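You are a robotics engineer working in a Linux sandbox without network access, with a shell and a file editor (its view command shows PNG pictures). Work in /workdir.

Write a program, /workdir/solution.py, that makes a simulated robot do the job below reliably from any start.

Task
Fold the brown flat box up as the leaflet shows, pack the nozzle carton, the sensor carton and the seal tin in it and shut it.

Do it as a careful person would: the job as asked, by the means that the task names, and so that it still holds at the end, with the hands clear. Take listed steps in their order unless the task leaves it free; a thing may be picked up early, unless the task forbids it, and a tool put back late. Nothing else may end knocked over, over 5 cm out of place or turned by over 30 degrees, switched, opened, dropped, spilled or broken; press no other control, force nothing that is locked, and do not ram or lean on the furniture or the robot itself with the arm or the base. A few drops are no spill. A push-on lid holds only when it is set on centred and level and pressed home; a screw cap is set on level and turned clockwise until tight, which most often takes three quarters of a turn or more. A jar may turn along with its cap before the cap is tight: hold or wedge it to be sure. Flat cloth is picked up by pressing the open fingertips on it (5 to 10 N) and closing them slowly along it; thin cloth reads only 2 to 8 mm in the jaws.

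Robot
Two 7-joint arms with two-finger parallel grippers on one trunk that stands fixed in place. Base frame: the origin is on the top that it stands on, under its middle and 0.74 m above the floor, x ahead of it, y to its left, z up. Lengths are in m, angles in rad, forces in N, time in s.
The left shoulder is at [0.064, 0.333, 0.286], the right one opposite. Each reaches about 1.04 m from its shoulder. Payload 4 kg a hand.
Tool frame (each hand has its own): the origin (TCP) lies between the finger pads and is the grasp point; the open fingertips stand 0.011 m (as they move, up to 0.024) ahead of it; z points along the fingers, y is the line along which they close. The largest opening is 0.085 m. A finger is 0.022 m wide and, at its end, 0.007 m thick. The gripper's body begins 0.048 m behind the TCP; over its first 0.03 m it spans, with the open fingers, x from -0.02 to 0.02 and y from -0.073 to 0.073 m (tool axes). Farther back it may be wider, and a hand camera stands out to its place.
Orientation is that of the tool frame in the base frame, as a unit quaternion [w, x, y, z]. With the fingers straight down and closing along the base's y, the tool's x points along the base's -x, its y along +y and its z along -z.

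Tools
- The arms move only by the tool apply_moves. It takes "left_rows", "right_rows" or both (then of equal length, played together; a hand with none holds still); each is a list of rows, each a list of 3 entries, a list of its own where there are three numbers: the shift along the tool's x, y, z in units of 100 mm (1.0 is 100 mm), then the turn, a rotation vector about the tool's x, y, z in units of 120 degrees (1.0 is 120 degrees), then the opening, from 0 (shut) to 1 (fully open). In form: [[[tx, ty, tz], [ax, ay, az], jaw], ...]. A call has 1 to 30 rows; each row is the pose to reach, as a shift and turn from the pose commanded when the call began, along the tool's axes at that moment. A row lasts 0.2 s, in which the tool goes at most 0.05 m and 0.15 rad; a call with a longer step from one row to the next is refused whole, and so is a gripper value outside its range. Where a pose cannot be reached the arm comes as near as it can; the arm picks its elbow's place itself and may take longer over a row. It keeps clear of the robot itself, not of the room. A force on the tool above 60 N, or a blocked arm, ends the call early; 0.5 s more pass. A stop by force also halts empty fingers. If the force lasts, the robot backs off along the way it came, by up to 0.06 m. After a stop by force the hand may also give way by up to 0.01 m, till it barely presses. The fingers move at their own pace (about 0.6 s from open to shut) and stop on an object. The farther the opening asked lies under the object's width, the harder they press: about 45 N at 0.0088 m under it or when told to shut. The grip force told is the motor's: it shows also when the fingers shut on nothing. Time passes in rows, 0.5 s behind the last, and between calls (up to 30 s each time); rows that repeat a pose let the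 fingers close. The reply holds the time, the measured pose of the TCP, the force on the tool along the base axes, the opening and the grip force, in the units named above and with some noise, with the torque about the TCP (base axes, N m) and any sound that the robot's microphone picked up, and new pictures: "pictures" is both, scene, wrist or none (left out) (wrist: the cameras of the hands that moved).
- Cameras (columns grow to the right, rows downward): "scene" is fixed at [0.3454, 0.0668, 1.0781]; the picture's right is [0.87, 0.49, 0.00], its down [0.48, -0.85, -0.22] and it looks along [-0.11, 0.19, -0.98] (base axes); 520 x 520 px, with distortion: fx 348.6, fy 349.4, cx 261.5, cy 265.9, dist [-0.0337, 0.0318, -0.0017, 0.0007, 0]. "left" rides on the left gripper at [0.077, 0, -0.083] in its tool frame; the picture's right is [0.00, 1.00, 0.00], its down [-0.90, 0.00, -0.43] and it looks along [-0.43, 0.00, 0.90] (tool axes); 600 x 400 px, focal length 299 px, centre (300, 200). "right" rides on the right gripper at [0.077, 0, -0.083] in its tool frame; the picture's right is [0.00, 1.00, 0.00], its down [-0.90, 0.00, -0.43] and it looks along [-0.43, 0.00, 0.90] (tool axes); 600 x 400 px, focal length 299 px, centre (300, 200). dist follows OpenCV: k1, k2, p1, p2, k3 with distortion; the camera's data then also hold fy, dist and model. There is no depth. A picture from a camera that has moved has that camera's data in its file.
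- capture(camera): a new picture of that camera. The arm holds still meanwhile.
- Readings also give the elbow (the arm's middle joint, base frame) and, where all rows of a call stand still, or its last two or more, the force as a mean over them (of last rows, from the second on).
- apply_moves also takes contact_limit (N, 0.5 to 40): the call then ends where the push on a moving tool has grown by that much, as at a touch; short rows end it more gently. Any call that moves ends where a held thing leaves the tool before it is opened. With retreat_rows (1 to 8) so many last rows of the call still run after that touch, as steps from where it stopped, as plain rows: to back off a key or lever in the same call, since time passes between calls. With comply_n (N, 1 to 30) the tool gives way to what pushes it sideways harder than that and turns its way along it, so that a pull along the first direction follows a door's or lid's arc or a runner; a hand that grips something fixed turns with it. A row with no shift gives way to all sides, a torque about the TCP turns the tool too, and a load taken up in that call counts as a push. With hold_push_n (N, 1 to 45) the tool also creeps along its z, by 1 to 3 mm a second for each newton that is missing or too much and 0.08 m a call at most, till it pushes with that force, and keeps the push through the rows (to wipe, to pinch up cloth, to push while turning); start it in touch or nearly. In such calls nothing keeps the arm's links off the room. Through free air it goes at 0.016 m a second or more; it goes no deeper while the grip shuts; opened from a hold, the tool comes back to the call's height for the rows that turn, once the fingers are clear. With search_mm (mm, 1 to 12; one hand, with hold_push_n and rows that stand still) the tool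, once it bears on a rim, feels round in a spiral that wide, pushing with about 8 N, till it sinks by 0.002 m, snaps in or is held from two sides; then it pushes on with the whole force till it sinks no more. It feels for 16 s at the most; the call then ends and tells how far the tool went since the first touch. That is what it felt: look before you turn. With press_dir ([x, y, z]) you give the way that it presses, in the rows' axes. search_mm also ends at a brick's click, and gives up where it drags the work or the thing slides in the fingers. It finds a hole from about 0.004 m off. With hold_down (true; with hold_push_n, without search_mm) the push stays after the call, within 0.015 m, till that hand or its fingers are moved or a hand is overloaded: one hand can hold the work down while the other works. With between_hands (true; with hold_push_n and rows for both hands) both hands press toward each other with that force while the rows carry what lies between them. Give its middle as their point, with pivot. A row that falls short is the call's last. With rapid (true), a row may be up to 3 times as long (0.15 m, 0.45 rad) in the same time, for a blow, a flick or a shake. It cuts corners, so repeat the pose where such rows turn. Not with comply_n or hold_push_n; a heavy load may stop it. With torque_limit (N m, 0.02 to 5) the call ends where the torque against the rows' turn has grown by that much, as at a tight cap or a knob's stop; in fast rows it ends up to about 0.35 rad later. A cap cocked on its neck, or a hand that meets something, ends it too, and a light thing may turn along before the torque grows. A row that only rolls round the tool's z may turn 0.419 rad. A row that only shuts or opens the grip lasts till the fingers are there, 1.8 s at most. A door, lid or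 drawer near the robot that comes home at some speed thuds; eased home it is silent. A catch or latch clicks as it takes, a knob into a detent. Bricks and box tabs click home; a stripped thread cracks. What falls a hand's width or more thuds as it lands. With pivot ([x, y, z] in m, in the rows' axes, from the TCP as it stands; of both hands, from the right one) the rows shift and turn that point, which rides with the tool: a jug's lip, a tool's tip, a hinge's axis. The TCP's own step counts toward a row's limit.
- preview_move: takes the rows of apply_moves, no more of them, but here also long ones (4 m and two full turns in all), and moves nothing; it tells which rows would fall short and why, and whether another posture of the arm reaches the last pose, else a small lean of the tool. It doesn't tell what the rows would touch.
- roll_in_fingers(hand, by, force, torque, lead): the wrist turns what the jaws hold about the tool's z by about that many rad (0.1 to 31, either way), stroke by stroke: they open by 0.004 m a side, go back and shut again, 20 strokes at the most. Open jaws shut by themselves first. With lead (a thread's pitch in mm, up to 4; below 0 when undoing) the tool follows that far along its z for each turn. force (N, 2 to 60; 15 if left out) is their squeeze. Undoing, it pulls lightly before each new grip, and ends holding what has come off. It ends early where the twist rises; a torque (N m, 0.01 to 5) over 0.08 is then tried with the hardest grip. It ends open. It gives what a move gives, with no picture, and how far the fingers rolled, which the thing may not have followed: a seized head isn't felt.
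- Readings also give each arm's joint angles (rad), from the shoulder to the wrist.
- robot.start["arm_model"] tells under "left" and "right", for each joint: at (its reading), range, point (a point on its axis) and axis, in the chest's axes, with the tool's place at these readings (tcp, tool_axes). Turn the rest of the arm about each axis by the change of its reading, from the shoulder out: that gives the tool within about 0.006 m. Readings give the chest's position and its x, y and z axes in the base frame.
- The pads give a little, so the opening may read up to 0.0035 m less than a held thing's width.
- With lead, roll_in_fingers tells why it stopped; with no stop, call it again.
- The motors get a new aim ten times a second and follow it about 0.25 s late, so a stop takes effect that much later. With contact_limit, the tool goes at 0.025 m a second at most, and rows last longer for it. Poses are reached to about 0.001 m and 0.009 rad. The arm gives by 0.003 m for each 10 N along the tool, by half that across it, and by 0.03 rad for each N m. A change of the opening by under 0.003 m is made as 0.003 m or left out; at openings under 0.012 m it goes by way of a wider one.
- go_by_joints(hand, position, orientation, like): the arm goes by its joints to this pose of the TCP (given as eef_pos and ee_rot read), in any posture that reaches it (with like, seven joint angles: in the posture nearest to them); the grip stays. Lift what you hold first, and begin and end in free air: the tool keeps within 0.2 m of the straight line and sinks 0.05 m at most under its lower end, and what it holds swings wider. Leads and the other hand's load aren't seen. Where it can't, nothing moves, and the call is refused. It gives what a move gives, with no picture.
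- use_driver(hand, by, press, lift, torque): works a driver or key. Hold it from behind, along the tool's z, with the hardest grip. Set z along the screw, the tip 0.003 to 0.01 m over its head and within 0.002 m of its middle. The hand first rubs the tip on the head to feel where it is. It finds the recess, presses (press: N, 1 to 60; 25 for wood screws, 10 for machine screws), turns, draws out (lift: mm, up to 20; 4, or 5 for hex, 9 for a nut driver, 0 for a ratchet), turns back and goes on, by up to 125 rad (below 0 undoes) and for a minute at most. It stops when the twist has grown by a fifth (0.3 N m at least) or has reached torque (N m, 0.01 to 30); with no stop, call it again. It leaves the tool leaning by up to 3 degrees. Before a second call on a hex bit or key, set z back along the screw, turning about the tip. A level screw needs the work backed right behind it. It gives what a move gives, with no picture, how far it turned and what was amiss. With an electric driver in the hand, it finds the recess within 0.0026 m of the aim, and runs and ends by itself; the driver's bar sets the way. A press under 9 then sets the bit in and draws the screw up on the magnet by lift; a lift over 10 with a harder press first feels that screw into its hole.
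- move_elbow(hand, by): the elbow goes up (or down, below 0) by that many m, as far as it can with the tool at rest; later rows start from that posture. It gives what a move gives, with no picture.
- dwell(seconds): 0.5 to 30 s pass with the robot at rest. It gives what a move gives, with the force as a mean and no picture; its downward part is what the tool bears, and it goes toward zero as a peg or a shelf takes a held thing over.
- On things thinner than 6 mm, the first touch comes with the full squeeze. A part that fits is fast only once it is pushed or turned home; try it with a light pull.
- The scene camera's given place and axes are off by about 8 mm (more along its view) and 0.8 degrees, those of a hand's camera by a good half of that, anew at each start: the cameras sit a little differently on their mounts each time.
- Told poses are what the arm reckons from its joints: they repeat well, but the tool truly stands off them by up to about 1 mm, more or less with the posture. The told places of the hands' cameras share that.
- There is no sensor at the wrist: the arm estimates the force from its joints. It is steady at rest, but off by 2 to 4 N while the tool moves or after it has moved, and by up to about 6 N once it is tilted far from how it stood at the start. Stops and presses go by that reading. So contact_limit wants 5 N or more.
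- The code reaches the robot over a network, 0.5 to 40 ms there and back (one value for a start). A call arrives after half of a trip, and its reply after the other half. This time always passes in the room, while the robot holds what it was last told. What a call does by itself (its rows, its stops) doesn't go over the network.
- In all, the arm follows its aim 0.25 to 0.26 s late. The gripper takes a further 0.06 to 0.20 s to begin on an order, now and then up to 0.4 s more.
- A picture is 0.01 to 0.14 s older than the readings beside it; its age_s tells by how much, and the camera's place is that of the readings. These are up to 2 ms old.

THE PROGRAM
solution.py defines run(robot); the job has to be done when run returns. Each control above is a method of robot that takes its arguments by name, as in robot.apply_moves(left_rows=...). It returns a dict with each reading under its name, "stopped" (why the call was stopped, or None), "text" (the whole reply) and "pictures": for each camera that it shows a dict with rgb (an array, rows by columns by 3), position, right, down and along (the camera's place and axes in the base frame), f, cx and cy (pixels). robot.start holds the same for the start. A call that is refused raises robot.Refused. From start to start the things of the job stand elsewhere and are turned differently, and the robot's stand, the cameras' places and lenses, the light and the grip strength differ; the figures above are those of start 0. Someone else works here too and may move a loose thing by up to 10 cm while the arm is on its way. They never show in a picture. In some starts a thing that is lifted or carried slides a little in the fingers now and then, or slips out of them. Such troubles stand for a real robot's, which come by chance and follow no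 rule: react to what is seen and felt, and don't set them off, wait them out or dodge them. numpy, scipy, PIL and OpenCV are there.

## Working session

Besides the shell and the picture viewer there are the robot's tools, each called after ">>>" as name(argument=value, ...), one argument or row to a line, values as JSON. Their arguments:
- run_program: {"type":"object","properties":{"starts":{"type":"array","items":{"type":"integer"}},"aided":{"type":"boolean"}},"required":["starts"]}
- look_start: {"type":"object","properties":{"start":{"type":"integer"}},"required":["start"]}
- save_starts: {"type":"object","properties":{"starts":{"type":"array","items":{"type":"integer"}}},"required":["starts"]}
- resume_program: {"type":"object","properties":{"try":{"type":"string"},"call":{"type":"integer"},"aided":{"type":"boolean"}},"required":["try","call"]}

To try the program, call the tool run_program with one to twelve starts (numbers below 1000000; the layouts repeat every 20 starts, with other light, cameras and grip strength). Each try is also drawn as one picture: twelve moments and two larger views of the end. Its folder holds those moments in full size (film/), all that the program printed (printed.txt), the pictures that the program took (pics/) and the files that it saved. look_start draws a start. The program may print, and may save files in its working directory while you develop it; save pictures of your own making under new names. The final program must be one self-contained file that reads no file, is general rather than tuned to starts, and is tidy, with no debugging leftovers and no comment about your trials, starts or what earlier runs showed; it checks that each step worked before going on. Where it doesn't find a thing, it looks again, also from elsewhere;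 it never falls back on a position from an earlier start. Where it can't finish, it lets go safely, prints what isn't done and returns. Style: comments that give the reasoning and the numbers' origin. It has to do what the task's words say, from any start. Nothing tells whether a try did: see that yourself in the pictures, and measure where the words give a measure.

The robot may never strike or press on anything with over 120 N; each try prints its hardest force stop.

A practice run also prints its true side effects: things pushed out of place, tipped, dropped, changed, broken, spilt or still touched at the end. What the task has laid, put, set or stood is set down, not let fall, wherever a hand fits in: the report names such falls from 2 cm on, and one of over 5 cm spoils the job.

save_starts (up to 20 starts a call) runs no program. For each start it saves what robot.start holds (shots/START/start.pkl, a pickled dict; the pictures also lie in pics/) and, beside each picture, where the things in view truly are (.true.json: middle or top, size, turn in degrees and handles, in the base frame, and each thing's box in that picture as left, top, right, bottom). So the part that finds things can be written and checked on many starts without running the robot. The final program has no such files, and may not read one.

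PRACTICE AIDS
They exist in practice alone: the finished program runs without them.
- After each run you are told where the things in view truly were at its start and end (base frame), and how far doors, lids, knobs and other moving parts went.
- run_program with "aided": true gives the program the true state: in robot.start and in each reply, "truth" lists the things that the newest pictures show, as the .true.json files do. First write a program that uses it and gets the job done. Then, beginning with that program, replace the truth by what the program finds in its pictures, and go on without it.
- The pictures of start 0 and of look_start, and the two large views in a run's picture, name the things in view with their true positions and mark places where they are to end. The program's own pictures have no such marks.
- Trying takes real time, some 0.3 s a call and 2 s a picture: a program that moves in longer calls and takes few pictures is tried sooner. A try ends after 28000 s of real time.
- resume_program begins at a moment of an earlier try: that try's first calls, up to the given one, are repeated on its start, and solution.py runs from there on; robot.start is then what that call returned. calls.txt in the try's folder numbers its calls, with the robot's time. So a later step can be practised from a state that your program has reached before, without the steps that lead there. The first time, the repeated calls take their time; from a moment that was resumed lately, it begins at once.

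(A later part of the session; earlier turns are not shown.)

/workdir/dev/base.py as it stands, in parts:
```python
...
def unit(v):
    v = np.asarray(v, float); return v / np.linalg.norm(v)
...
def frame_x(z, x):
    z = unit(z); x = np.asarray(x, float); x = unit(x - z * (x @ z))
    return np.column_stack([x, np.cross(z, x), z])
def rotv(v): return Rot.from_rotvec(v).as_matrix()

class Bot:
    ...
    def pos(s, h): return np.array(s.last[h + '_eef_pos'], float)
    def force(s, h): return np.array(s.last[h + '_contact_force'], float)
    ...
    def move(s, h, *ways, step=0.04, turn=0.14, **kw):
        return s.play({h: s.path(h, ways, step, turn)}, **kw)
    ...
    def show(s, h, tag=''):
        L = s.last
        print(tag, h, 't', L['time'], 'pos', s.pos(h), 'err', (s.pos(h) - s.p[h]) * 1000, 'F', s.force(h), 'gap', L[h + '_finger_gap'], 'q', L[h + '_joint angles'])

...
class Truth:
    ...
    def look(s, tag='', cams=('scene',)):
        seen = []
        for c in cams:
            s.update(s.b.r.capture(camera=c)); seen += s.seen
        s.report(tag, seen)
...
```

>>> run_program(
  starts=[9],
  aided=true,
)

```text
start 9: the program ran to its end; ended at 23 s after 12 calls; force stops 0; side effects: kit box is still touched; picture: runs/005_start9/film.png
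truly, at the start (base frame, m): brown flat box middle [0.153, -0.007, 0.002], turned -173.0 degrees; nozzle carton middle [0.187, 0.333, 0.01], turned -164.0 degrees; brown flat box inside top [0.153, -0.009, 0.003], turned -173.0 degrees; sensor carton middle [0.31, -0.507, 0.01], turned 53.0 degrees; seal tin middle [0.104, 0.237, 0.01], turned -148.0 degrees; leaflet middle [0.439, 0.006, 0.133], turned -87.0 degrees; brown flat box left back ear middle [0.275, -0.099, 0.002], turned to 0.0 degrees (shut 90.0, open 0.0); brown flat box left lid wing middle [0.277, -0.205, 0.002], turned to 0.0 degrees (shut 90.0, open 0.0); brown flat box left side middle [0.264, 0.006, 0.002], turned to 0.0 degrees (shut 90.0, open 0.0); brown flat box left front ear middle [0.251, 0.112, 0.002], turned to -0.0 degrees (shut 90.0, open 0.0); brown flat box lid middle [0.177, -0.213, 0.002], turned to 0.0 degrees (shut 90.0, open 0.0); brown flat box back wall middle [0.165, -0.113, 0.002], turned to -0.0 degrees (shut 90.0, open 0.0); brown flat box lid flap middle [0.188, -0.309, 0.002], turned to 0.0 degrees (shut 90.0, open 0.0)
truly, at the end (base frame, m): brown flat box middle [0.153, -0.007, 0.002], turned -173.0 degrees; nozzle carton middle [0.187, 0.333, 0.01], turned -164.0 degrees; brown flat box inside top [0.153, -0.009, 0.003], turned -173.0 degrees; seal tin middle [0.104, 0.237, 0.01], turned -148.0 degrees; brown flat box left side middle [0.264, 0.006, 0.002], turned to 0.0 degrees (shut 90.0, open 0.0); brown flat box back wall middle [0.165, -0.112, 0.002], turned to 0.1 degrees (shut 90.0, open 0.0); brown flat box left front ear middle [0.251, 0.112, 0.002], turned to -0.0 degrees (shut 90.0, open 0.0); brown flat box right side middle [0.043, -0.02,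 0.002], turned to 0.0 degrees (shut 90.0, open 0.0); brown flat box right back ear middle [0.055, -0.125, 0.002], turned to 0.1 degrees (shut 90.0, open 0.0); brown flat box left back ear middle [0.275, -0.099, 0.002], turned to 0.1 degrees (shut 90.0, open 0.0); brown flat box front wall middle [0.141, 0.099, 0.002], turned to -0.0 degrees (shut 90.0, open 0.0); leaflet middle [0.439, 0.006, 0.133], turned -87.0 degrees; brown flat box wall top middle [0.138, 0.126, 0.002], turned to -0.0 degrees (shut 90.0, open 0.0); brown flat box lid middle [0.177, -0.213, 0.002], turned to -0.0 degrees (shut 90.0, open 0.0); brown flat box right front ear middle [0.031, 0.087, 0.002], turned to -0.0 degrees (shut 90.0, open 0.0); brown flat box inner wall middle [0.135, 0.154, 0.002], turned to -0.0 degrees (shut 90.0, open 0.0)
truly, parts that move: brown flat box left back ear turns from 90 (shut) to 0 (open) degrees: 0 at the start, 0 to 0.1 on the way, 0.1 at the end; brown flat box left lid wing turns from 90 (shut) to 0 (open) degrees: 0 at the start, 0 to 0 on the way, 0 at the end; brown flat box left side turns from 90 (shut) to 0 (open) degrees: 0 at the start, 0 to 0 on the way, 0 at the end; brown flat box left front ear turns from 90 (shut) to 0 (open) degrees: -0 at the start, -0 to -0 on the way, -0 at the end; brown flat box lid turns from 90 (shut) to 0 (open) degrees: 0 at the start, 0 to 0 on the way, -0 at the end; brown flat box back wall turns from 90 (shut) to 0 (open) degrees: -0 at the start, -0 to 0.1 on the way, 0.1 at the end; brown flat box lid flap turns from 90 (shut) to 0 (open) degrees: 0 at the start, 0 to 0 on the way, 0 at the end; brown flat box right side turns from 90 (shut) to 0 (open) degrees: 0 at the start, 0 to 0 on the way, 0 at the end
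0.1569 -0.0403  0.0276] err [ 0.2439 -0.1405 -9.2313] F [ 2.  -0.1 13. ] gap 0.0 q [0.86, 0.613, -0.476, 2.4, 1.246, 0.255, 2.243]
time: 8.2
left_eef_pos: [0.4764, 0.261, 0.3112]
left_ee_rot: [0.0, 0.0, 1.0, 0.0]
left_contact_force: [-0.1, -0.2, -0.4]
left_mean force: [-0.11, -0.19, -0.41]
left_torque: [0.05, -0.02, -0.01]
left_finger_gap: 0.0851
left_finger_force: 0.1
left_joint angles: [-0.389, 0.379, -0.798, 1.496, 0.272, 1.381, 2.717]
left_elbow: [0.1969, 0.3941, 0.6779]
right_eef_pos: [0.1569, -0.0403, 0.0276]
right_ee_rot: [-0.038, 0.707, -0.706, -0.033]
right_contact_force: [2.0, -0.1, 13.0]
right_mean force: [1.62, 0.02, 11.83]
right_still pressing with: 15
right_torque: [-0.2, -0.04, -0.08]
right_finger_gap: 0.0
right_finger_force: 10.4
right_joint angles: [0.86, 0.613, -0.476, 2.4, 1.246, 0.255, 2.243]
right_elbow: [0.2209, -0.1529, 0.632]
right joints allow a turn about the tool's z of: [6.283, -1.047]
chest position: [-0.0, 0.0003, 0.2858]
chest axes: [[1.0, 0.0, 0.0001], [0.0, 1.0, 0.0], [-0.0001, 0.0, 1.0]]
above left t 13.5 pos [0.3037 0.0419 0.03  ] err [-0.1834  0.1486  0.    ] F [1.1 1.3 2. ] gap 0.0 q [0.106, 1.182, -1.33, 2.059, 1.318, 1.187, 2.524]
down left t 14.8 pos [0.3035 0.0418 0.0289] err [-0.3834  0.0486 -0.1   ] F [0.4 0.  1.8] gap 0.0 q [0.108, 1.182, -1.326, 2.059, 1.321, 1.185, 2.52]
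down left t 16.0 pos [0.3035 0.0419 0.0278] err [-0.3834  0.1486 -0.2   ] F [1.  0.8 2. ] gap 0.0 q [0.108, 1.183, -1.325, 2.061, 1.323, 1.183, 2.519]
down left t 17.1 pos [0.3033 0.0418 0.0271] err [-0.5834  0.0486  0.1   ] F [1.3 1.4 1.4] gap 0.0 q [0.108, 1.185, -1.321, 2.061, 1.326, 1.183, 2.519]
down left t 18.3 pos [0.3034 0.0419 0.0257] err [-0.4834  0.1486 -0.3   ] F [0.5 0.3 2. ] gap 0.0 q [0.11, 1.187, -1.319, 2.061, 1.328, 1.182, 2.517]
down left t 19.5 pos [0.3034 0.0418 0.0248] err [-0.4834  0.0486 -0.2   ] F [ 0.1 -0.4  2.3] gap 0.0 q [0.11, 1.189, -1.318, 2.063, 1.332, 1.18, 2.515]
down left t 20.6 pos [0.3036 0.0419 0.024 ] err [-0.2834  0.1486  0.    ] F [0.  0.3 2.5] gap 0.0 q [0.11, 1.19, -1.316, 2.063, 1.333, 1.178, 2.513]
down left t 21.9 pos [0.3036 0.0419 0.024 ] err [-0.2834  0.1486  1.    ] F [-0.4  0.8  5. ] gap 0.0 q [0.112, 1.19, -1.316, 2.063, 1.333, 1.178, 2.513]
down left t 23.2 pos [0.3036 0.0419 0.0239] err [-0.2834  0.1486  1.9   ] F [-0.5  1.1  7.4] gap 0.0 q [0.112, 1.19, -1.314, 2.063, 1.333, 1.178, 2.513]
 | box [0.153, -0.007, 0.002] -173.0 0 {'back wall': 0.1, 'right back ear': 0.1, 'left back ear': 0.1}
```

```bash
cd /workdir && cat > dev/t3.py <<'EOF'
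def run(robot):
    b = Bot(robot); T = Truth(b)
    TIP = 0.024
    b.p['left'][2] = 0.022
    T.c = np.array([0.153, -0.007, 0]); T.R = rotv([0, 0, np.radians(-173.4)])
    R0 = T.R.copy(); c0 = T.c.copy()
    P = lambda x, y, z: c0 + R0 @ np.array([x, y, z])
    V = lambda x, y, z=0: R0 @ np.array([x, y, z], float)
    b.move('left', (P(-0.1357 - 0.012, -0.03, TIP + 0.0005),), (None,), (None,))
    f0 = b.force('left')
    x = -0.1357 - 0.012
    for k in range(12):
        x += 0.001
        b.move('left', (P(x, -0.03, TIP + 0.0005),), (None,), (None,))
        df = R0.T @ (b.force('left') - f0)
        print('x', x, R0.T @ (b.pos('left') - c0), 'df', df, 'R', b.force('right'))
        if df[0] < -4: break
    r = -x - 0.0865 - 0.007
    for a in [10, 20, 30, 45]:
        th = np.radians(a)
        b.move('left', (P(-0.0865 - 0.007 - r * np.cos(th), -0.03, TIP + 0.0005 + r * np.sin(th)),), (None,), (None,), step=0.003)
        print('a', a, R0.T @ (b.pos('left') - c0), 'df', R0.T @ (b.force('left') - f0), 'R', b.force('right'))
        T.look('', ('left',))
    b.move('left', (b.p['left'] + V(-0.02, 0, 0),), (None,), (None,), step=0.005)
    T.look('released', ('left', 'scene'))
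EOF
cat dev/base.py dev/t3.py > solution.py
```

```text
(no output)
```

>>> resume_program(
  try="runs/005_start9",
  call=12,
  aided=true,
)

```text
start 9: the program ran to its end; ended at 48 s after 24 calls; force stops 0; side effects: kit box is still touched; picture: runs/006_start9/film.png
truly, at the start (base frame, m): brown flat box middle [0.153, -0.007, 0.002], turned -173.0 degrees; nozzle carton middle [0.187, 0.333, 0.01], turned -164.0 degrees; brown flat box inside top [0.153, -0.009, 0.003], turned -173.0 degrees; sensor carton middle [0.31, -0.507, 0.01], turned 53.0 degrees; seal tin middle [0.104, 0.237, 0.01], turned -148.0 degrees; leaflet middle [0.439, 0.006, 0.133], turned -87.0 degrees; brown flat box left back ear middle [0.275, -0.099, 0.002], turned to 0.0 degrees (shut 90.0, open 0.0); brown flat box left lid wing middle [0.277, -0.205, 0.002], turned to 0.0 degrees (shut 90.0, open 0.0); brown flat box left side middle [0.264, 0.006, 0.002], turned to 0.0 degrees (shut 90.0, open 0.0); brown flat box left front ear middle [0.251, 0.112, 0.002], turned to -0.0 degrees (shut 90.0, open 0.0); brown flat box lid middle [0.177, -0.213, 0.002], turned to 0.0 degrees (shut 90.0, open 0.0); brown flat box back wall middle [0.165, -0.113, 0.002], turned to -0.0 degrees (shut 90.0, open 0.0); brown flat box lid flap middle [0.188, -0.309, 0.002], turned to 0.0 degrees (shut 90.0, open 0.0)
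truly, at the end (base frame, m): brown flat box middle [0.153, -0.007, 0.002], turned -173.0 degrees; nozzle carton middle [0.187, 0.333, 0.01], turned -164.0 degrees; brown flat box inside top [0.153, -0.009, 0.003], turned -173.0 degrees; seal tin middle [0.104, 0.237, 0.01], turned -148.0 degrees; brown flat box left side middle [0.263, 0.006, 0.002], turned to 0.0 degrees (shut 90.0, open 0.0); brown flat box back wall middle [0.165, -0.112, 0.002], turned to 0.1 degrees (shut 90.0, open 0.0); brown flat box left front ear middle [0.251, 0.112, 0.002], turned to 0.0 degrees (shut 90.0, open 0.0); brown flat box right side middle [0.043, -0.019, 0.002], turned to 0.0 degrees (shut 90.0, open 0.0); brown flat box right back ear middle [0.055, -0.125, 0.002], turned to 0.1 degrees (shut 90.0, open 0.0); brown flat box left back ear middle [0.275, -0.099, 0.002], turned to 0.1 degrees (shut 90.0, open 0.0); brown flat box front wall middle [0.141, 0.099, 0.002], turned to -0.0 degrees (shut 90.0, open 0.0); leaflet middle [0.439, 0.006, 0.133], turned -87.0 degrees; brown flat box wall top middle [0.138, 0.126, 0.002], turned to -0.0 degrees (shut 90.0, open 0.0); brown flat box lid middle [0.177, -0.213, 0.002], turned to -0.0 degrees (shut 90.0, open 0.0); brown flat box right front ear middle [0.031, 0.087, 0.002], turned to -0.0 degrees (shut 90.0, open 0.0); brown flat box inner wall middle [0.135, 0.154, 0.002], turned to -0.0 degrees (shut 90.0, open 0.0)
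truly, parts that move: brown flat box left back ear turns from 90 (shut) to 0 (open) degrees: 0 at the start, 0 to 0.1 on the way, 0.1 at the end; brown flat box left lid wing turns from 90 (shut) to 0 (open) degrees: 0 at the start, 0 to 0 on the way, 0 at the end; brown flat box left side turns from 90 (shut) to 0 (open) degrees: 0 at the start, 0 to 0 on the way, 0 at the end; brown flat box left front ear turns from 90 (shut) to 0 (open) degrees: -0 at the start, -0 to -0 on the way, 0 at the end; brown flat box lid turns from 90 (shut) to 0 (open) degrees: 0 at the start, 0 to 0 on the way, -0 at the end; brown flat box back wall turns from 90 (shut) to 0 (open) degrees: -0 at the start, -0 to 0.1 on the way, 0.1 at the end; brown flat box lid flap turns from 90 (shut) to 0 (open) degrees: 0 at the start, 0 to 0 on the way, 0 at the end; brown flat box right side turns from 90 (shut) to 0 (open) degrees: 0 at the start, 0 to 0 on the way, 0 at the end
x -0.1467 [-0.1477 -0.0299  0.0249] df [ 1.2914 -0.1494 -0.4   ] R [ 0.6 -0.2 13.3]
x -0.1457 [-0.1467 -0.0301  0.0251] df [ 1.0697 -0.3251  0.3   ] R [ 2.3 -0.6 17.6]
x -0.1447 [-0.1455 -0.0297  0.0251] df [ 0.5878 -1.88   -0.6   ] R [ 0.3 -0.1 13.4]
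x -0.1437 [-0.1448 -0.0297  0.0252] df [ 0.3817 -1.0508 -0.2   ] R [ 0.5  0.1 13.4]
x -0.1427 [-0.1438 -0.0301  0.0253] df [-0.619  -0.1297 -0.1   ] R [ 0.6 -0.1 17.8]
x -0.1417 [-0.1426 -0.0303  0.0253] df [-0.8292 -0.2061 -0.6   ] R [ 0.3  0.  13.4]
x -0.1407 [-0.1417 -0.0293  0.0253] df [-0.2561 -0.4737 -1.3   ] R [ 0.5  0.  13.4]
x -0.1397 [-0.1407 -0.0298  0.0254] df [-1.3415 -1.1535  1.2   ] R [ 0.7 -0.1 17.6]
x -0.1387 [-0.1404 -0.0298  0.0259] df [-1.7388 -1.1075  2.    ] R [ 0.4 -0.1 13.5]
x -0.1377 [-0.1392 -0.0301  0.0265] df [-1.6124 -0.0148  2.6   ] R [ 0.5 -0.5 17.9]
x -0.1367 [-0.1385 -0.0297  0.0265] df [-1.9605 -1.2832  3.6   ] R [ 0.5  0.1 12.9]
x -0.1357 [-0.1378 -0.0298  0.0264] df [-1.9449 -0.2783  3.7   ] R [ 0.7  0.1 16.6]
a 10 [-0.1353 -0.0298  0.0316] df [ 0.9589 -0.4129 -1.6   ] R [ 0.6 -0.3 18. ]
 | box [0.153, -0.007, 0.002] -173.0 0 {'back wall': 0.1, 'right back ear': 0.1, 'left back ear': 0.1}
a 20 [-0.1341 -0.03    0.0392] df [ 2.1436  0.2553 -2.8   ] R [ 0.8  0.2 16.6]
 | box [0.153, -0.007, 0.002] -173.0 0 {'back wall': 0.1, 'right back ear': 0.1, 'left back ear': 0.1}
a 30 [-0.1307 -0.0296  0.0454] df [ 1.1576 -0.4359 -1.3   ] R [ 0.8 -0.2 17.6]
 | box [0.153, -0.007, 0.002] -173.0 0 {'back wall': 0.1, 'right back ear': 0.1, 'left back ear': 0.1}
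a 45 [-0.1241 -0.0298  0.0542] df [ 1.44   -1.4753 -1.2   ] R [ 0.7  0.  16.9]
 | box [0.153, -0.007, 0.002] -173.0 0 {'back wall': 0.1, 'right back ear': 0.1, 'left back ear': 0.1}
released | box [0.153, -0.007, 0.002] -173.0 0 {'back wall': 0.1, 'right back ear': 0.1, 'left back ear': 0.1}
```

```bash
cd /workdir; ls runs/006_start9/pics | head -30; python3 -c "
from PIL import Image
import glob
fs=sorted(glob.glob('runs/006_start9/pics/*left.png'))
W=Image.new('RGB',(1200,1000))
W.paste(Image.open(fs[1]),(0,0));W.paste(Image.open(fs[-1]),(600,0))
W.paste(Image.open(fs[1]).crop((200,200,400,400)).resize((600,600),Image.LANCZOS),(0,400))
W.paste(Image.open('shots/10/pics/000_scene.png').crop((160,0,320,160)).resize((600,600),Image.LANCZOS),(600,400))
W.save('/tmp/a.png')"
```

```text
016_left.json
016_left.png
034_left.json
034_left.png
036_left.json
036_left.png
039_left.json
039_left.png
041_left.json
041_left.png
043_left.json
043_left.png
044_scene.json
044_scene.png
```

View /tmp/a.png

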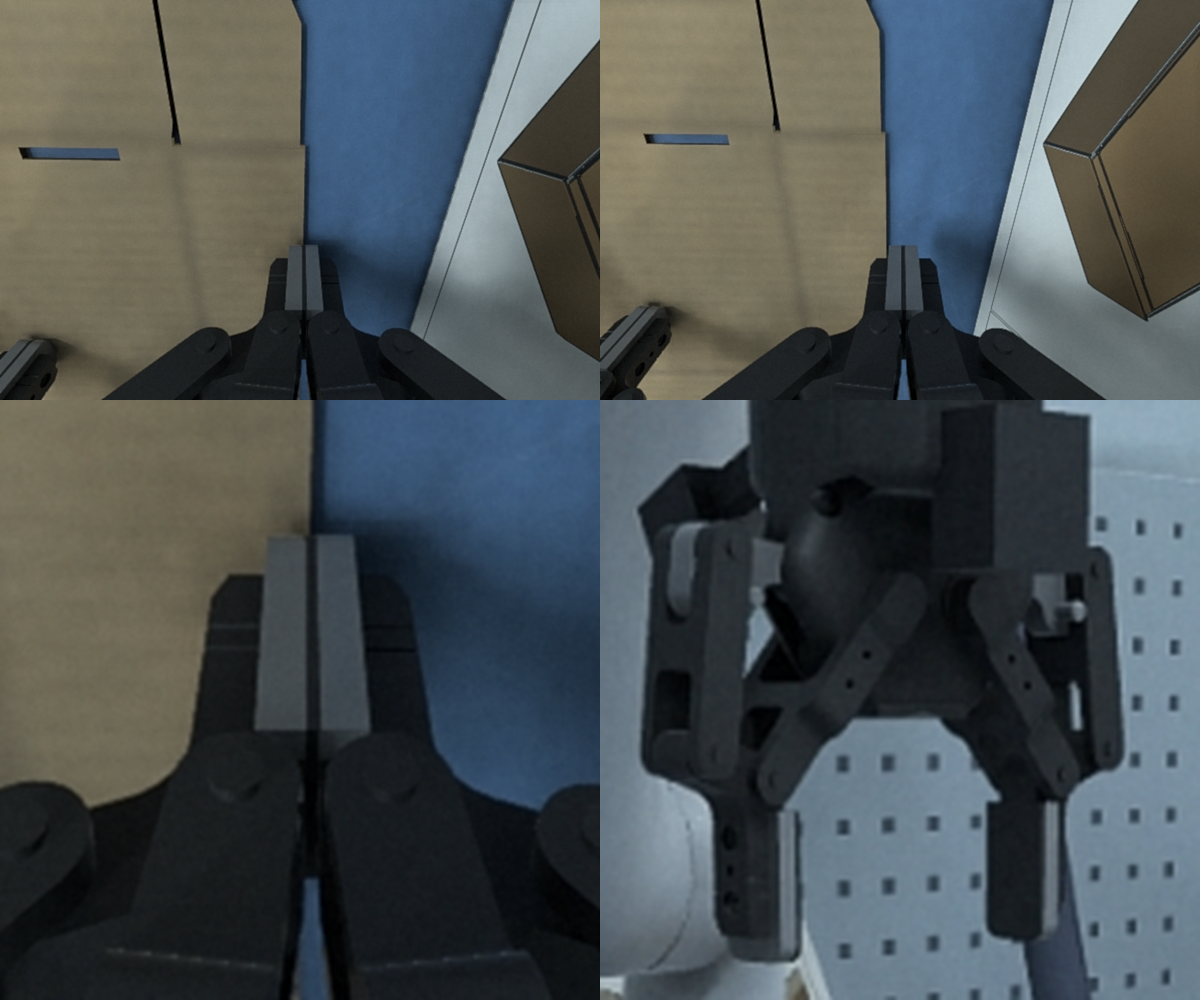

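```bash
cd /workdir && cat > dev/t3.py <<'EOF'
def run(robot):
    b = Bot(robot); T = Truth(b)
    b.p['left'][2] = 0.022
    R0 = rotv([0, 0, np.radians(-173.4)]); c0 = np.array([0.153, -0.007, 0])
    P = lambda x, y, z: c0 + R0 @ np.array([x, y, z])
    V = lambda x, y, z=0: R0 @ np.array([x, y, z], float)
    def trial(name, R, jaw, off, tip):
        """off: from the TCP to the leading face, along the push"""
        print('-----', name)
        x = -0.1357 - 0.003
        b.move('left', (b.p['left'] + Z * 0.04,), (P(x - off, -0.03, tip + 0.04), R, jaw), (None,), (None,), (None,), (P(x - off, -0.03, tip + 0.002),), (None,))
        f0 = b.force('left')
        z = tip + 0.002
        while True:
            z -= 0.0005
            b.move('left', (P(x - off, -0.03, z),))
            if b.force('left')[2] - f0[2] > 2.0: break
        print('touch at', z, b.pos('left')[2])
        for k in range(7):
            x += 0.001
            b.move('left', (P(x - off, -0.03, z),), (None,))
            df = R0.T @ (b.force('left') - f0)
            print('x', round(x, 4), R0.T @ (b.pos('left') - c0) + [off, 0, 0], 'df', df, 'R', b.force('right'))
            if df[0] < -7: break
        r = -x - 0.0865
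        for a in [5, 10, 20, 30]:
            th = np.radians(a)
            b.move('left', (P(-0.0865 - off - r * np.cos(th), -0.03, z + r * np.sin(th)),), (None,), step=0.002)
            print('a', a, R0.T @ (b.pos('left') - c0) + [off, 0, 0], 'df', R0.T @ (b.force('left') - f0), 'R', b.force('right'))
        T.look('', ('left',))
        b.move('left', (b.p['left'] + V(-0.02, 0, 0),), (None,), (None,), step=0.005)
        T.look('released', ('left',))
    trial('back of closed', frame_x(-Z, V(0, -1)), 0, 0.007, 0.024)
    trial('inner pad', frame_x(-Z, V(0, -1)), 0.3, -0.3 * 0.0425, 0.0235)
    trial('narrow side', frame_x(-Z, V(-1, 0)), 0, 0.011, 0.024)
EOF
cat dev/base.py dev/t3.py > solution.py
```

```text
(no output)
```

>>> resume_program(
  try="runs/005_start9",
  call=12,
  aided=true,
)

```text
start 9: the program ran to its end; ended at 129 s after 110 calls; force stops 0; side effects: kit box is still touched; picture: runs/007_start9/film.png
truly, at the start (base frame, m): brown flat box middle [0.153, -0.007, 0.002], turned -173.0 degrees; nozzle carton middle [0.187, 0.333, 0.01], turned -164.0 degrees; brown flat box inside top [0.153, -0.009, 0.003], turned -173.0 degrees; sensor carton middle [0.31, -0.507, 0.01], turned 53.0 degrees; seal tin middle [0.104, 0.237, 0.01], turned -148.0 degrees; leaflet middle [0.439, 0.006, 0.133], turned -87.0 degrees; brown flat box left back ear middle [0.275, -0.099, 0.002], turned to 0.0 degrees (shut 90.0, open 0.0); brown flat box left lid wing middle [0.277, -0.205, 0.002], turned to 0.0 degrees (shut 90.0, open 0.0); brown flat box left side middle [0.264, 0.006, 0.002], turned to 0.0 degrees (shut 90.0, open 0.0); brown flat box left front ear middle [0.251, 0.112, 0.002], turned to -0.0 degrees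 (shut 90.0, open 0.0); brown flat box lid middle [0.177, -0.213, 0.002], turned to 0.0 degrees (shut 90.0, open 0.0); brown flat box back wall middle [0.165, -0.113, 0.002], turned to -0.0 degrees (shut 90.0, open 0.0); brown flat box lid flap middle [0.188, -0.309, 0.002], turned to 0.0 degrees (shut 90.0, open 0.0)
truly, at the end (base frame, m): brown flat box middle [0.152, -0.007, 0.002], turned -173.0 degrees; nozzle carton middle [0.187, 0.333, 0.01], turned -164.0 degrees; brown flat box inside top [0.152, -0.008, 0.003], turned -173.0 degrees; seal tin middle [0.104, 0.237, 0.01], turned -148.0 degrees; brown flat box back wall middle [0.165, -0.112, 0.002], turned to 0.1 degrees (shut 90.0, open 0.0); brown flat box left side middle [0.262, 0.006, 0.002], turned to 0.1 degrees (shut 90.0, open 0.0); brown flat box left front ear middle [0.249, 0.113, 0.002], turned to 0.1 degrees (shut 90.0, open 0.0); brown flat box right side middle [0.042, -0.02, 0.002], turned to 0.1 degrees (shut 90.0, open 0.0); brown flat box right back ear middle [0.054, -0.125, 0.002], turned to 0.1 degrees (shut 90.0, open 0.0); brown flat box left back ear middle [0.275, -0.099, 0.002], turned to 0.1 degrees (shut 90.0, open 0.0); brown flat box front wall middle [0.139, 0.099, 0.002], turned to -0.0 degrees (shut 90.0, open 0.0); leaflet middle [0.436, -0.021, 0.133], turned -87.0 degrees; brown flat box wall top middle [0.136, 0.126, 0.002], turned to -0.0 degrees (shut 90.0, open 0.0); brown flat box lid middle [0.176, -0.213, 0.002], turned to -0.0 degrees (shut 90.0, open 0.0); brown flat box right front ear middle [0.029, 0.087, 0.002], turned to -0.0 degrees (shut 90.0, open 0.0); brown flat box inner wall middle [0.133, 0.154, 0.002], turned to -0.0 degrees (shut 90.0, open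 0.0)
truly, parts that move: brown flat box left back ear turns from 90 (shut) to 0 (open) degrees: 0 at the start, 0 to 0.1 on the way, 0.1 at the end; brown flat box left lid wing turns from 90 (shut) to 0 (open) degrees: 0 at the start, 0 to 0 on the way, 0 at the end; brown flat box left side turns from 90 (shut) to 0 (open) degrees: 0 at the start, 0 to 3.4 on the way, 0.1 at the end; brown flat box left front ear turns from 90 (shut) to 0 (open) degrees: -0 at the start, -0 to 0.1 on the way, 0.1 at the end; brown flat box lid turns from 90 (shut) to 0 (open) degrees: 0 at the start, -0.1 to 0 on the way, -0 at the end; brown flat box back wall turns from 90 (shut) to 0 (open) degrees: -0 at the start, -0 to 0.1 on the way, 0.1 at the end; brown flat box lid flap turns from 90 (shut) to 0 (open) degrees: 0 at the start, 0 to 0 on the way, 0 at the end; brown flat box right side turns from 90 (shut) to 0 (open) degrees: 0 at the start, 0 to 0.1 on the way, 0.1 at the end
 'lid': -0.1}
----- inner pad
touch at 0.024 0.0263
x -0.1377 [-0.1383 -0.0299  0.0263] df [0.619  0.1297 1.9   ] R [ 0.5  0.1 13.1]
x -0.1367 [-0.1377 -0.0299  0.0261] df [1.559  0.4236 0.7   ] R [ 0.7  0.2 16.7]
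x -0.1357 [-0.1367 -0.0301  0.0259] df [1.536  0.2249 1.    ] R [ 0.6  0.5 12.1]
x -0.1347 [-0.1361 -0.0301  0.0259] df [ 0.894  -0.1034  0.9   ] R [ 0.6  0.2 13.1]
x -0.1337 [-0.1346 -0.03    0.0255] df [ 0.0115  0.0993 -0.4   ] R [ 0.9  0.3 16.6]
x -0.1327 [-0.1354 -0.0298  0.027 ] df [-1.8948  1.0246  3.2   ] R [ 0.7  0.1 16.9]
x -0.1317 [-0.1332 -0.0297  0.0265] df [ 0.1642 -0.321   2.1   ] R [ 0.7  0.6 11.8]
a 5 [-0.1319 -0.0299  0.028 ] df [ 1.4063  0.844  -5.1   ] R [ 0.9  0.1 17.2]
a 10 [-0.1318 -0.03    0.032 ] df [ 2.0294  1.8792 -5.8   ] R [ 0.5 -0.2 13.5]
a 20 [-0.1293 -0.0303  0.0395] df [ 1.6165  0.9203 -6.8   ] R [ 0.8  0.4 12.1]
a 30 [-0.1261 -0.0305  0.0465] df [ 0.7684  1.4211 -6.    ] R [ 0.5  0.  13. ]
 | box [0.152, -0.007, 0.002] -173.0 0 {'back wall': 0.1, 'left front ear': 0.1, 'right back ear': 0.1, 'left back ear': 0.1}
released | box [0.152, -0.007, 0.002] -173.0 0 {'back wall': 0.1, 'left front ear': 0.1, 'right back ear': 0.1, 'left back ear': 0.1}
----- narrow side
touch at -0.0025000000000000174 0.0495
x -0.1377 [-0.128  -0.0314  0.0488] df [ 0.0304 -0.6075  0.8   ] R [ 0.4 -0.1 13.7]
x -0.1367 [-0.1277 -0.0312  0.0491] df [-1.1847 -0.6683  0.3   ] R [ 0.5  0.  13.8]
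x -0.1357 [-0.1272 -0.0307  0.0491] df [ 0.1716 -1.1272  0.2   ] R [ 0.5  0.  13.7]
x -0.1347 [-0.1258 -0.0299  0.0491] df [-0.8949 -2.5138  0.5   ] R [ 0.6  0.  13.7]
x -0.1337 [-0.1258 -0.0291  0.0491] df [ 0.0452 -2.2199 -0.2   ] R [ 0.5 -0.1 13.7]
x -0.1327 [-0.1247 -0.0283  0.0493] df [-0.9712 -2.3036 -0.3   ] R [ 0.5 -0.1 13.7]
x -0.1317 [-0.1242 -0.0271  0.0492] df [-1.4334 -1.9482  0.    ] R [ 0.5  0.  13.8]
a 5 [-0.1244 -0.0273  0.0525] df [-0.5927 -1.6428 -1.3   ] R [ 0.6  0.  13.7]
a 10 [-0.1233 -0.0268  0.057 ] df [ 0.1182 -0.7183 -0.3   ] R [ 0.5 -0.1 13.8]
a 20 [-0.122  -0.0248  0.0648] df [-1.2421 -1.165  -0.7   ] R [ 0.6  0.  13.7]
a 30 [-0.1198 -0.0226  0.0713] df [-1.4219 -1.8488 -1.9   ] R [ 0.6  0.  13.7]
 | box [0.152, -0.007, 0.002] -173.0 0 {'left side': 0.1, 'back wall': 0.1, 'left front ear': 0.1, 'right side': 0.1, 'right back ear': 0.1, 'left back ear': 0.1}
released | box [0.152, -0.007, 0.002] -173.0 0 {'back wall': 0.1, 'left side': 0.1, 'left front ear': 0.1, 'right side': 0.1, 'right back ear': 0.1, 'left back ear': 0.1}
```

```bash
cd /workdir; head -18 runs/007_start9/printed.txt | cut -c1-200
```

```text
----- back of closed
touch at 0.0235 0.024
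x -0.1377 [-0.1378 -0.0301  0.024 ] df [-1.5089  0.8793  1.    ] R [ 0.7  0.2 17. ]
x -0.1367 [-0.1371 -0.0303  0.0241] df [-1.5204  0.7799  0.8   ] R [ 0.7  0.2 16.8]
x -0.1357 [-0.1363 -0.0306  0.0241] df [-1.6846  1.1009  0.7   ] R [ 0.6  0.  17. ]
x -0.1347 [-0.1351 -0.0296  0.024 ] df [-1.9523  0.5279  0.1   ] R [ 0.6  0.  17. ]
x -0.1337 [-0.1344 -0.0299  0.024 ] df [-2.6895  1.1165 -0.8   ] R [ 0.7  0.  16.9]
x -0.1327 [-0.1342 -0.03    0.0241] df [-4.1336  1.6863 -0.8   ] R [ 0.5  0.2 12.2]
x -0.1317 [-0.1334 -0.0304  0.024 ] df [-4.7181  1.8546 -0.6   ] R [ 0.  -0.1 13.3]
a 5 [-0.1331 -0.0303  0.0271] df [-4.0195  0.0624 -1.7   ] R [ 0.7  0.3 16.8]
a 10 [-0.1313 -0.0302  0.0319] df [-0.8136  0.7988 -0.7   ] R [ 0.5  0.4 12. ]
a 20 [-0.129  -0.0304  0.039 ] df [-2.6706  0.4097 -0.9   ] R [ 0.3  0.1 13.2]
a 30 [-0.1261 -0.0301  0.046 ] df [-1.9063  0.9252 -1.7   ] R [ 0.3  0.  13.5]
 | box [0.152, -0.007, 0.002] -173.0 0 {'left side': 0.5, 'back wall': 0.1, 'right back ear': 0.1, 'left back ear': 0.1, 'lid': -0.1}
released | box [0.152, -0.007, 0.002] -173.0 0 {'left side': 0.5, 'back wall': 0.1, 'right back ear': 0.1, 'left back ear': 0.1, 'lid': -0.1}
----- inner pad
touch at 0.024 0.0263
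x -0.1377 [-0.1383 -0.0299  0.0263] df [0.619  0.1297 1.9   ] R [ 0.5  0.1 13.1]
```

```bash
cd /workdir && cat > dev/t3.py <<'EOF'
def run(robot):
    b = Bot(robot); T = Truth(b)
    b.p['left'][2] = 0.022
    R0 = rotv([0, 0, np.radians(-173.4)]); c0 = np.array([0.153, -0.007, 0])
    P = lambda x, y, z: c0 + R0 @ np.array([x, y, z])
    V = lambda x, y, z=0: R0 @ np.array([x, y, z], float)
    b.move('right', *[(None,)] * 6, hold_push_n=35, hold_down=True, press_dir=(b.R['right'].T @ -Z).tolist())
    def trial(name, R, jaw, off, tip, push):
        print('-----', name)
        x = -0.1357 - 0.005
        b.move('left', (b.p['left'] + Z * 0.01,), (P(x - off, -0.0, tip + 0.01), R, jaw), (None,), (None,), (None,), (P(x - off, -0.0, tip + 0.002),), (None,))
        f0 = b.force('left')
        z = tip - 0.0005
        b.move('left', (P(x - off, -0.0, z),))
        for k in range(15):
            x += 0.001
            b.move('left', (P(x - off, -0.0, z),), (None,))
            df = R0.T @ (b.force('left') - f0)
            print('x', round(x, 4), R0.T @ (b.pos('left') - c0) + [off, 0, 0], 'df', df, 'R', b.force('right'))
            if df[0] < -push: break
        r = -x - 0.0865
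        for a in [3, 6, 10, 15, 20, 30, 45, 60]:
            th = np.radians(a)
            b.move('left', (P(-0.0865 - off - r * np.cos(th), -0.0, z + r * np.sin(th)),), (None,), step=0.002)
            print('a', a, R0.T @ (b.pos('left') - c0) + [off, 0, 0], 'df', R0.T @ (b.force('left') - f0), 'R', b.force('right'))
            T.look('', ('left',))
        b.move('left', (b.p['left'] + V(-0.03, 0, 0),), (None,), (None,), step=0.005)
        T.look('released', ('left',))
    trial('back of closed', frame_x(-Z, V(0, -1)), 0, 0.007, 0.024, 10)
EOF
cat dev/base.py dev/t3.py > solution.py
```

```text
(no output)
```

>>> resume_program(
  try="runs/005_start9",
  call=12,
  aided=true,
)

```text
start 9: the program ran to its end; ended at 55 s after 36 calls; force stops 0; side effects: kit box is still touched; picture: runs/008_start9/film.png
truly, at the start (base frame, m): brown flat box middle [0.153, -0.007, 0.002], turned -173.0 degrees; nozzle carton middle [0.187, 0.333, 0.01], turned -164.0 degrees; brown flat box inside top [0.153, -0.009, 0.003], turned -173.0 degrees; sensor carton middle [0.31, -0.507, 0.01], turned 53.0 degrees; seal tin middle [0.104, 0.237, 0.01], turned -148.0 degrees; leaflet middle [0.439, 0.006, 0.133], turned -87.0 degrees; brown flat box left back ear middle [0.275, -0.099, 0.002], turned to 0.0 degrees (shut 90.0, open 0.0); brown flat box left lid wing middle [0.277, -0.205, 0.002], turned to 0.0 degrees (shut 90.0, open 0.0); brown flat box left side middle [0.264, 0.006, 0.002], turned to 0.0 degrees (shut 90.0, open 0.0); brown flat box left front ear middle [0.251, 0.112, 0.002], turned to -0.0 degrees (shut 90.0, open 0.0); brown flat box lid middle [0.177, -0.213, 0.002], turned to 0.0 degrees (shut 90.0, open 0.0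); brown flat box back wall middle [0.165, -0.113, 0.002], turned to -0.0 degrees (shut 90.0, open 0.0); brown flat box lid flap middle [0.188, -0.309, 0.002], turned to 0.0 degrees (shut 90.0, open 0.0)
truly, at the end (base frame, m): brown flat box middle [0.151, -0.007, 0.001], turned -173.0 degrees; nozzle carton middle [0.187, 0.333, 0.01], turned -164.0 degrees; brown flat box inside top [0.151, -0.009, 0.003], turned -173.0 degrees; sensor carton middle [0.31, -0.507, 0.01], turned 53.0 degrees; seal tin middle [0.104, 0.237, 0.01], turned -148.0 degrees; brown flat box left side middle [0.26, 0.006, 0.01], turned to 20.8 degrees (shut 90.0, open 0.0); brown flat box back wall middle [0.163, -0.113, 0.001], turned to 0.2 degrees (shut 90.0, open 0.0); brown flat box right side middle [0.04, -0.02, 0.002], turned to 0.1 degrees (shut 90.0, open 0.0); brown flat box left back ear middle [0.272, -0.099, 0.01], turned to 0.1 degrees (shut 90.0, open 0.0); brown flat box left front ear middle [0.247, 0.113, 0.01], turned to -0.0 degrees (shut 90.0, open 0.0); brown flat box right back ear middle [0.053, -0.125, 0.002], turned to 0.1 degrees (shut 90.0, open 0.0); leaflet middle [0.439, 0.006, 0.133], turned -87.0 degrees; brown flat box front wall middle [0.138, 0.098, 0.002], turned to -0.0 degrees (shut 90.0, open 0.0); brown flat box wall top middle [0.135, 0.126, 0.002], turned to -0.0 degrees (shut 90.0, open 0.0); brown flat box lid middle [0.175, -0.213, 0.002], turned to -0.1 degrees (shut 90.0, open 0.0); brown flat box right front ear middle [0.028, 0.086, 0.002], turned to -0.0 degrees (shut 90.0, open 0.0)
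truly, parts that move: brown flat box left back ear turns from 90 (shut) to 0 (open) degrees: 0 at the start, 0 to 0.1 on the way, 0.1 at the end; brown flat box left lid wing turns from 90 (shut) to 0 (open) degrees: 0 at the start, 0 to 0 on the way, 0 at the end; brown flat box left side turns from 90 (shut) to 0 (open) degrees: 0 at the start, 0 to 48.7 on the way, 20.8 at the end; brown flat box left front ear turns from 90 (shut) to 0 (open) degrees: -0 at the start, -0 to -0 on the way, -0 at the end; brown flat box lid turns from 90 (shut) to 0 (open) degrees: 0 at the start, -0.1 to 0 on the way, -0.1 at the end; brown flat box back wall turns from 90 (shut) to 0 (open) degrees: -0 at the start, -0 to 0.2 on the way, 0.2 at the end; brown flat box lid flap turns from 90 (shut) to 0 (open) degrees: 0 at the start, 0 to 0 on the way, 0 at the end; brown flat box right side turns from 90 (shut) to 0 (open) degrees: 0 at the start, 0 to 0.1 on the way, 0.1 at the end
f [-3.4809 -0.5032 -1.2   ] R [ 1.8 -0.2 33.4]
x -0.1297 [-0.1335 -0.0003  0.0243] df [-5.4906 -0.472   0.2   ] R [ 1.6 -0.1 33.5]
x -0.1287 [-0.1333 -0.0003  0.0247] df [-6.8814 -0.3111 -1.5   ] R [ 1.6 -0.2 33.6]
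x -0.1277 [-0.133  -0.0003  0.0244] df [-8.3566 -1.7511  0.2   ] R [ 1.6 -0.2 33.6]
x -0.1267 [-0.1325 -0.0004  0.0245] df [-9.9879 -1.059  -0.4   ] R [ 1.3 -0.1 33.5]
x -0.1257 [-0.1322 -0.0004  0.0243] df [-10.1866  -1.036    0.2   ] R [ 1.5 -0.2 33.6]
a 3 [-0.132  -0.0005  0.026 ] df [-10.1291  -0.5394  -1.5   ] R [ 1.1 -0.2 33.7]
 | box [0.152, -0.007, 0.001] -173.0 0 {'left side': 2.1, 'back wall': 0.1, 'left back ear': 0.1, 'right side': 0.1, 'right back ear': 0.1, 'lid': -0.1}
a 6 [-0.1315 -0.0007  0.0281] df [-9.9075 -0.3637 -2.4   ] R [ 0.6 -0.2 33.9]
 | box [0.152, -0.007, 0.001] -173.0 0 {'left side': 4.5, 'back wall': 0.1, 'left back ear': 0.1, 'right side': 0.1, 'right back ear': 0.1, 'lid': -0.1}
a 10 [-0.1308 -0.0008  0.0308] df [-8.9716 -0.9753 -3.    ] R [ 0.3 -0.1 33.9]
 | box [0.152, -0.007, 0.001] -173.0 0 {'left side': 7.7, 'back wall': 0.2, 'left back ear': 0.1, 'right side': 0.1, 'right back ear': 0.1, 'lid': -0.1}
a 15 [-0.1306 -0.0007  0.033 ] df [-9.5216 -0.509  -3.5   ] R [-0.2 -0.3 34. ]
 | box [0.151, -0.007, 0.001] -173.0 0 {'left side': 10.3, 'back wall': 0.2, 'left back ear': 0.1, 'right side': 0.1, 'right back ear': 0.1, 'lid': -0.1}
a 20 [-0.1296 -0.0009  0.036 ] df [-8.7384 -0.7003 -4.5   ] R [-0.5 -0.2 34.2]
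 | box [0.151, -0.007, 0.001] -173.0 0 {'left side': 14.1, 'back wall': 0.2, 'left back ear': 0.1, 'right side': 0.1, 'right back ear': 0.1, 'lid': -0.1}
a 30 [-0.1271 -0.0008  0.043 ] df [-8.754  -1.7051 -3.8   ] R [-0.8 -0.2 34.3]
 | box [0.151, -0.007, 0.001] -173.0 0 {'left side': 22.6, 'back wall': 0.2, 'left back ear': 0.1, 'right side': 0.1, 'right back ear': 0.1, 'lid': -0.1}
a 45 [-0.1209 -0.001   0.0526] df [-10.6151  -2.9998   0.5   ] R [-0.8 -0.2 34.3]
 | box [0.151, -0.007, 0.001] -173.0 0 {'left side': 35.9, 'back wall': 0.2, 'left back ear': 0.1, 'right side': 0.1, 'right back ear': 0.1, 'lid': -0.1}
a 60 [-0.1133 -0.0008  0.0604] df [-11.9295  -3.0491   4.6   ] R [-1.1 -0.2 34.3]
 | box [0.151, -0.007, 0.001] -173.0 0 {'left side': 48.7, 'back wall': 0.2, 'left back ear': 0.1, 'right side': 0.1, 'right back ear': 0.1, 'lid': -0.1}
released | box [0.151, -0.007, 0.001] -173.0 0 {'left side': 20.8, 'back wall': 0.2, 'right side': 0.1, 'left back ear': 0.1, 'right back ear': 0.1, 'lid': -0.1}
```

```bash
cd /workdir && cat > dev/t3.py <<'EOF'
def run(robot):
    b = Bot(robot); T = Truth(b)
    R0 = rotv([0, 0, np.radians(-173.4)]); c0 = np.array([0.151, -0.007, 0])
    P = lambda x, y, z: c0 + R0 @ np.array([x, y, z])
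    V = lambda x, y, z=0: R0 @ np.array([x, y, z], float)
    b.last = robot.dwell(seconds=20); T.look('after 20 s', ('left',))
    b.move('right', (b.p['right'] + Z * 0.02,), (P(0.04, 0.05, 0.04),), (P(0.04, 0.05, 0.029),))
    b.move('right', *[(None,)] * 8, hold_push_n=30, hold_down=True, press_dir=(b.R['right'].T @ -Z).tolist())
    b.show('right')
    R = frame_x(unit(V(0.1, 0.2, -1)), V(0, -1))
    zt = R[:, 2]
    def tip(x, z): return (P(x - 0.007, -0.04, z) - zt * 0.024, R)
    b.move('left', tip(-0.15, 0.03), tip(-0.145, 0.003), tip(-0.125, 0.003), tip(-0.12, 0.015), step=0.01)
    for x, z in [(-0.105, 0.025), (-0.088, 0.03), (-0.078, 0.03), (-0.068, 0.03), (-0.06, 0.027), (-0.055, 0.021)]:
        b.move('left', tip(x, max(z, 0.03)), tip(x, z), (None,), step=0.005)
        b.show('left'); b.show('right')
        T.look('pushed', ('left',))
        b.move('left', tip(x, max(z, 0.03)), tip(-0.135, 0.03), (None,), step=0.01)
        T.look('released', ('left',))
    for k in range(3):
        b.last = robot.dwell(seconds=30); T.look('after 30 s', ('left',))
EOF
cat dev/base.py dev/t3.py > solution.py
```

```text
(no output)
```

>>> resume_program(
  try="runs/008_start9",
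  call=36,
  aided=true,
)

```text
start 9: the program ran to its end; ended at 198 s after 35 calls; force stops 0; side effects: kit box is still touched; picture: runs/009_start9/film.png
truly, at the start (base frame, m): brown flat box middle [0.153, -0.007, 0.002], turned -173.0 degrees; nozzle carton middle [0.187, 0.333, 0.01], turned -164.0 degrees; brown flat box inside top [0.153, -0.009, 0.003], turned -173.0 degrees; sensor carton middle [0.31, -0.507, 0.01], turned 53.0 degrees; seal tin middle [0.104, 0.237, 0.01], turned -148.0 degrees; leaflet middle [0.439, 0.006, 0.133], turned -87.0 degrees; brown flat box left back ear middle [0.275, -0.099, 0.002], turned to 0.0 degrees (shut 90.0, open 0.0); brown flat box left lid wing middle [0.277, -0.205, 0.002], turned to 0.0 degrees (shut 90.0, open 0.0); brown flat box left side middle [0.264, 0.006, 0.002], turned to 0.0 degrees (shut 90.0, open 0.0); brown flat box left front ear middle [0.251, 0.112, 0.002], turned to -0.0 degrees (shut 90.0, open 0.0); brown flat box lid middle [0.177, -0.213, 0.002], turned to 0.0 degrees (shut 90.0, open 0.0); brown flat box back wall middle [0.165, -0.113, 0.002], turned to -0.0 degrees (shut 90.0, open 0.0); brown flat box lid flap middle [0.188, -0.309, 0.002], turned to 0.0 degrees (shut 90.0, open 0.0)
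truly, at the end (base frame, m): brown flat box middle [0.145, -0.008, 0.002], turned -172.0 degrees; nozzle carton middle [0.187, 0.333, 0.01], turned -164.0 degrees; brown flat box inside top [0.146, -0.01, 0.003], turned -172.0 degrees; sensor carton middle [0.31, -0.507, 0.01], turned 53.0 degrees; seal tin middle [0.104, 0.237, 0.01], turned -148.0 degrees; brown flat box back wall middle [0.161, -0.113, 0.002], turned to 0.2 degrees (shut 90.0, open 0.0); brown flat box left side middle [0.255, 0.008, 0.002], turned to 0.4 degrees (shut 90.0, open 0.0); brown flat box left front ear middle [0.239, 0.114, 0.002], turned to 0.1 degrees (shut 90.0, open 0.0); brown flat box right side middle [0.036, -0.025, 0.002], turned to 0.2 degrees (shut 90.0, open 0.0); brown flat box right back ear middle [0.051, -0.129, 0.002], turned to 0.3 degrees (shut 90.0, open 0.0); leaflet middle [0.439, 0.006, 0.133], turned -87.0 degrees; brown flat box left back ear middle [0.271, -0.096, 0.002], turned to 0.2 degrees (shut 90.0, open 0.0); brown flat box front wall middle [0.13, 0.097, 0.002], turned to -0.0 degrees (shut 90.0, open 0.0); brown flat box lid middle [0.176, -0.213, 0.002], turned to -0.2 degrees (shut 90.0, open 0.0); brown flat box right front ear middle [0.02, 0.082, 0.002], turned to -0.0 degrees (shut 90.0, open 0.0); brown flat box right lid wing middle [0.077, -0.231, 0.002], turned to 0.0 degrees (shut 90.0, open 0.0)
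truly, parts that move: brown flat box left back ear turns from 90 (shut) to 0 (open) degrees: 0 at the start, 0 to 0.2 on the way, 0.2 at the end; brown flat box left lid wing turns from 90 (shut) to 0 (open) degrees: 0 at the start, 0 to 0 on the way, 0 at the end; brown flat box left side turns from 90 (shut) to 0 (open) degrees: 0 at the start, 0 to 7.7 on the way, 0.4 at the end; brown flat box left front ear turns from 90 (shut) to 0 (open) degrees: -0 at the start, -0 to 0.1 on the way, 0.1 at the end; brown flat box lid turns from 90 (shut) to 0 (open) degrees: 0 at the start, -0.2 to 0 on the way, -0.2 at the end; brown flat box back wall turns from 90 (shut) to 0 (open) degrees: -0 at the start, -0 to 0.2 on the way, 0.2 at the end; brown flat box lid flap turns from 90 (shut) to 0 (open) degrees: 0 at the start, 0 to 0 on the way, 0 at the end; brown flat box right side turns from 90 (shut) to 0 (open) degrees: 0 at the start, 0 to 0.2 on the way, 0.2 at the end
0.5784] F [1.  1.9 0.7] gap 0.0 q [0.026, 1.147, -1.447, 2.335, 1.419, 0.981, 2.262]
 right t 90.4 pos [ 0.1158 -0.0628  0.0271] err [-1.2119 -1.5339 -1.9   ] F [-1.9  0.  31.3] gap 0.0 q [1.058, 0.572, -0.368, 2.51, 1.634, 0.176, 1.728]
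pushed | box [0.145, -0.009, 0.002] -172.0 0 {'back wall': 0.2, 'left side': 0.4, 'left front ear': 0.1, 'right side': 0.2, 'right back ear': 0.2, 'left back ear': 0.2, 'lid': -0.2}
released | box [0.145, -0.009, 0.002] -172.0 0 {'back wall': 0.2, 'left side': 0.4, 'right side': 0.2, 'left front ear': 0.1, 'right back ear': 0.2, 'left back ear': 0.2, 'lid': -0.2}
 left t 96.7 pos [0.2096 0.0445 0.0513] err [-5.1467 -0.8582  0.8784] F [ 0.2 -0.1  1.9] gap 0.0 q [0.052, 1.145, -1.438, 2.351, 1.44, 0.972, 2.218]
 right t 96.7 pos [ 0.1158 -0.0628  0.0271] err [-1.2119 -1.5339 -1.9   ] F [-1.9  0.  31.2] gap 0.0 q [1.058, 0.572, -0.37, 2.508, 1.634, 0.176, 1.728]
pushed | box [0.145, -0.009, 0.002] -172.0 0 {'back wall': 0.2, 'left side': 0.4, 'left front ear': 0.1, 'right side': 0.2, 'right back ear': 0.2, 'left back ear': 0.2, 'lid': -0.2}
released | box [0.145, -0.009, 0.002] -172.0 0 {'back wall': 0.2, 'left side': 0.4, 'left front ear': 0.1, 'right side': 0.2, 'right back ear': 0.2, 'left back ear': 0.2, 'lid': -0.2}
 left t 103.7 pos [0.2052 0.0439 0.0452] err [-4.5799 -0.8835  0.7784] F [-0.3  0.3  1.5] gap 0.0 q [0.073, 1.152, -1.417, 2.363, 1.471, 0.963, 2.18]
 right t 103.7 pos [ 0.1159 -0.0628  0.0271] err [-1.1119 -1.5339 -1.9   ] F [-1.8  0.2 31.3] gap 0.0 q [1.058, 0.572, -0.37, 2.508, 1.634, 0.176, 1.726]
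pushed | box [0.145, -0.009, 0.002] -172.0 0 {'back wall': 0.2, 'left side': 0.4, 'left front ear': 0.1, 'right side': 0.2, 'right back ear': 0.2, 'left back ear': 0.2, 'lid': -0.2}
released | box [0.145, -0.008, 0.002] -172.0 0 {'back wall': 0.2, 'left side': 0.4, 'left front ear': 0.1, 'right side': 0.2, 'right back ear': 0.2, 'left back ear': 0.2, 'lid': -0.2}
after 30 s | box [0.145, -0.008, 0.002] -172.0 0 {'back wall': 0.2, 'left side': 0.4, 'left front ear': 0.1, 'right side': 0.2, 'right back ear': 0.3, 'left back ear': 0.2, 'lid': -0.2}
after 30 s | box [0.145, -0.008, 0.002] -172.0 0 {'back wall': 0.2, 'left side': 0.4, 'left front ear': 0.1, 'right side': 0.2, 'right back ear': 0.3, 'left back ear': 0.2, 'lid': -0.2}
after 30 s | box [0.145, -0.008, 0.002] -172.0 0 {'back wall': 0.2, 'left side': 0.4, 'left front ear': 0.1, 'right side': 0.2, 'right back ear': 0.3, 'left back ear': 0.2, 'lid': -0.2}
```

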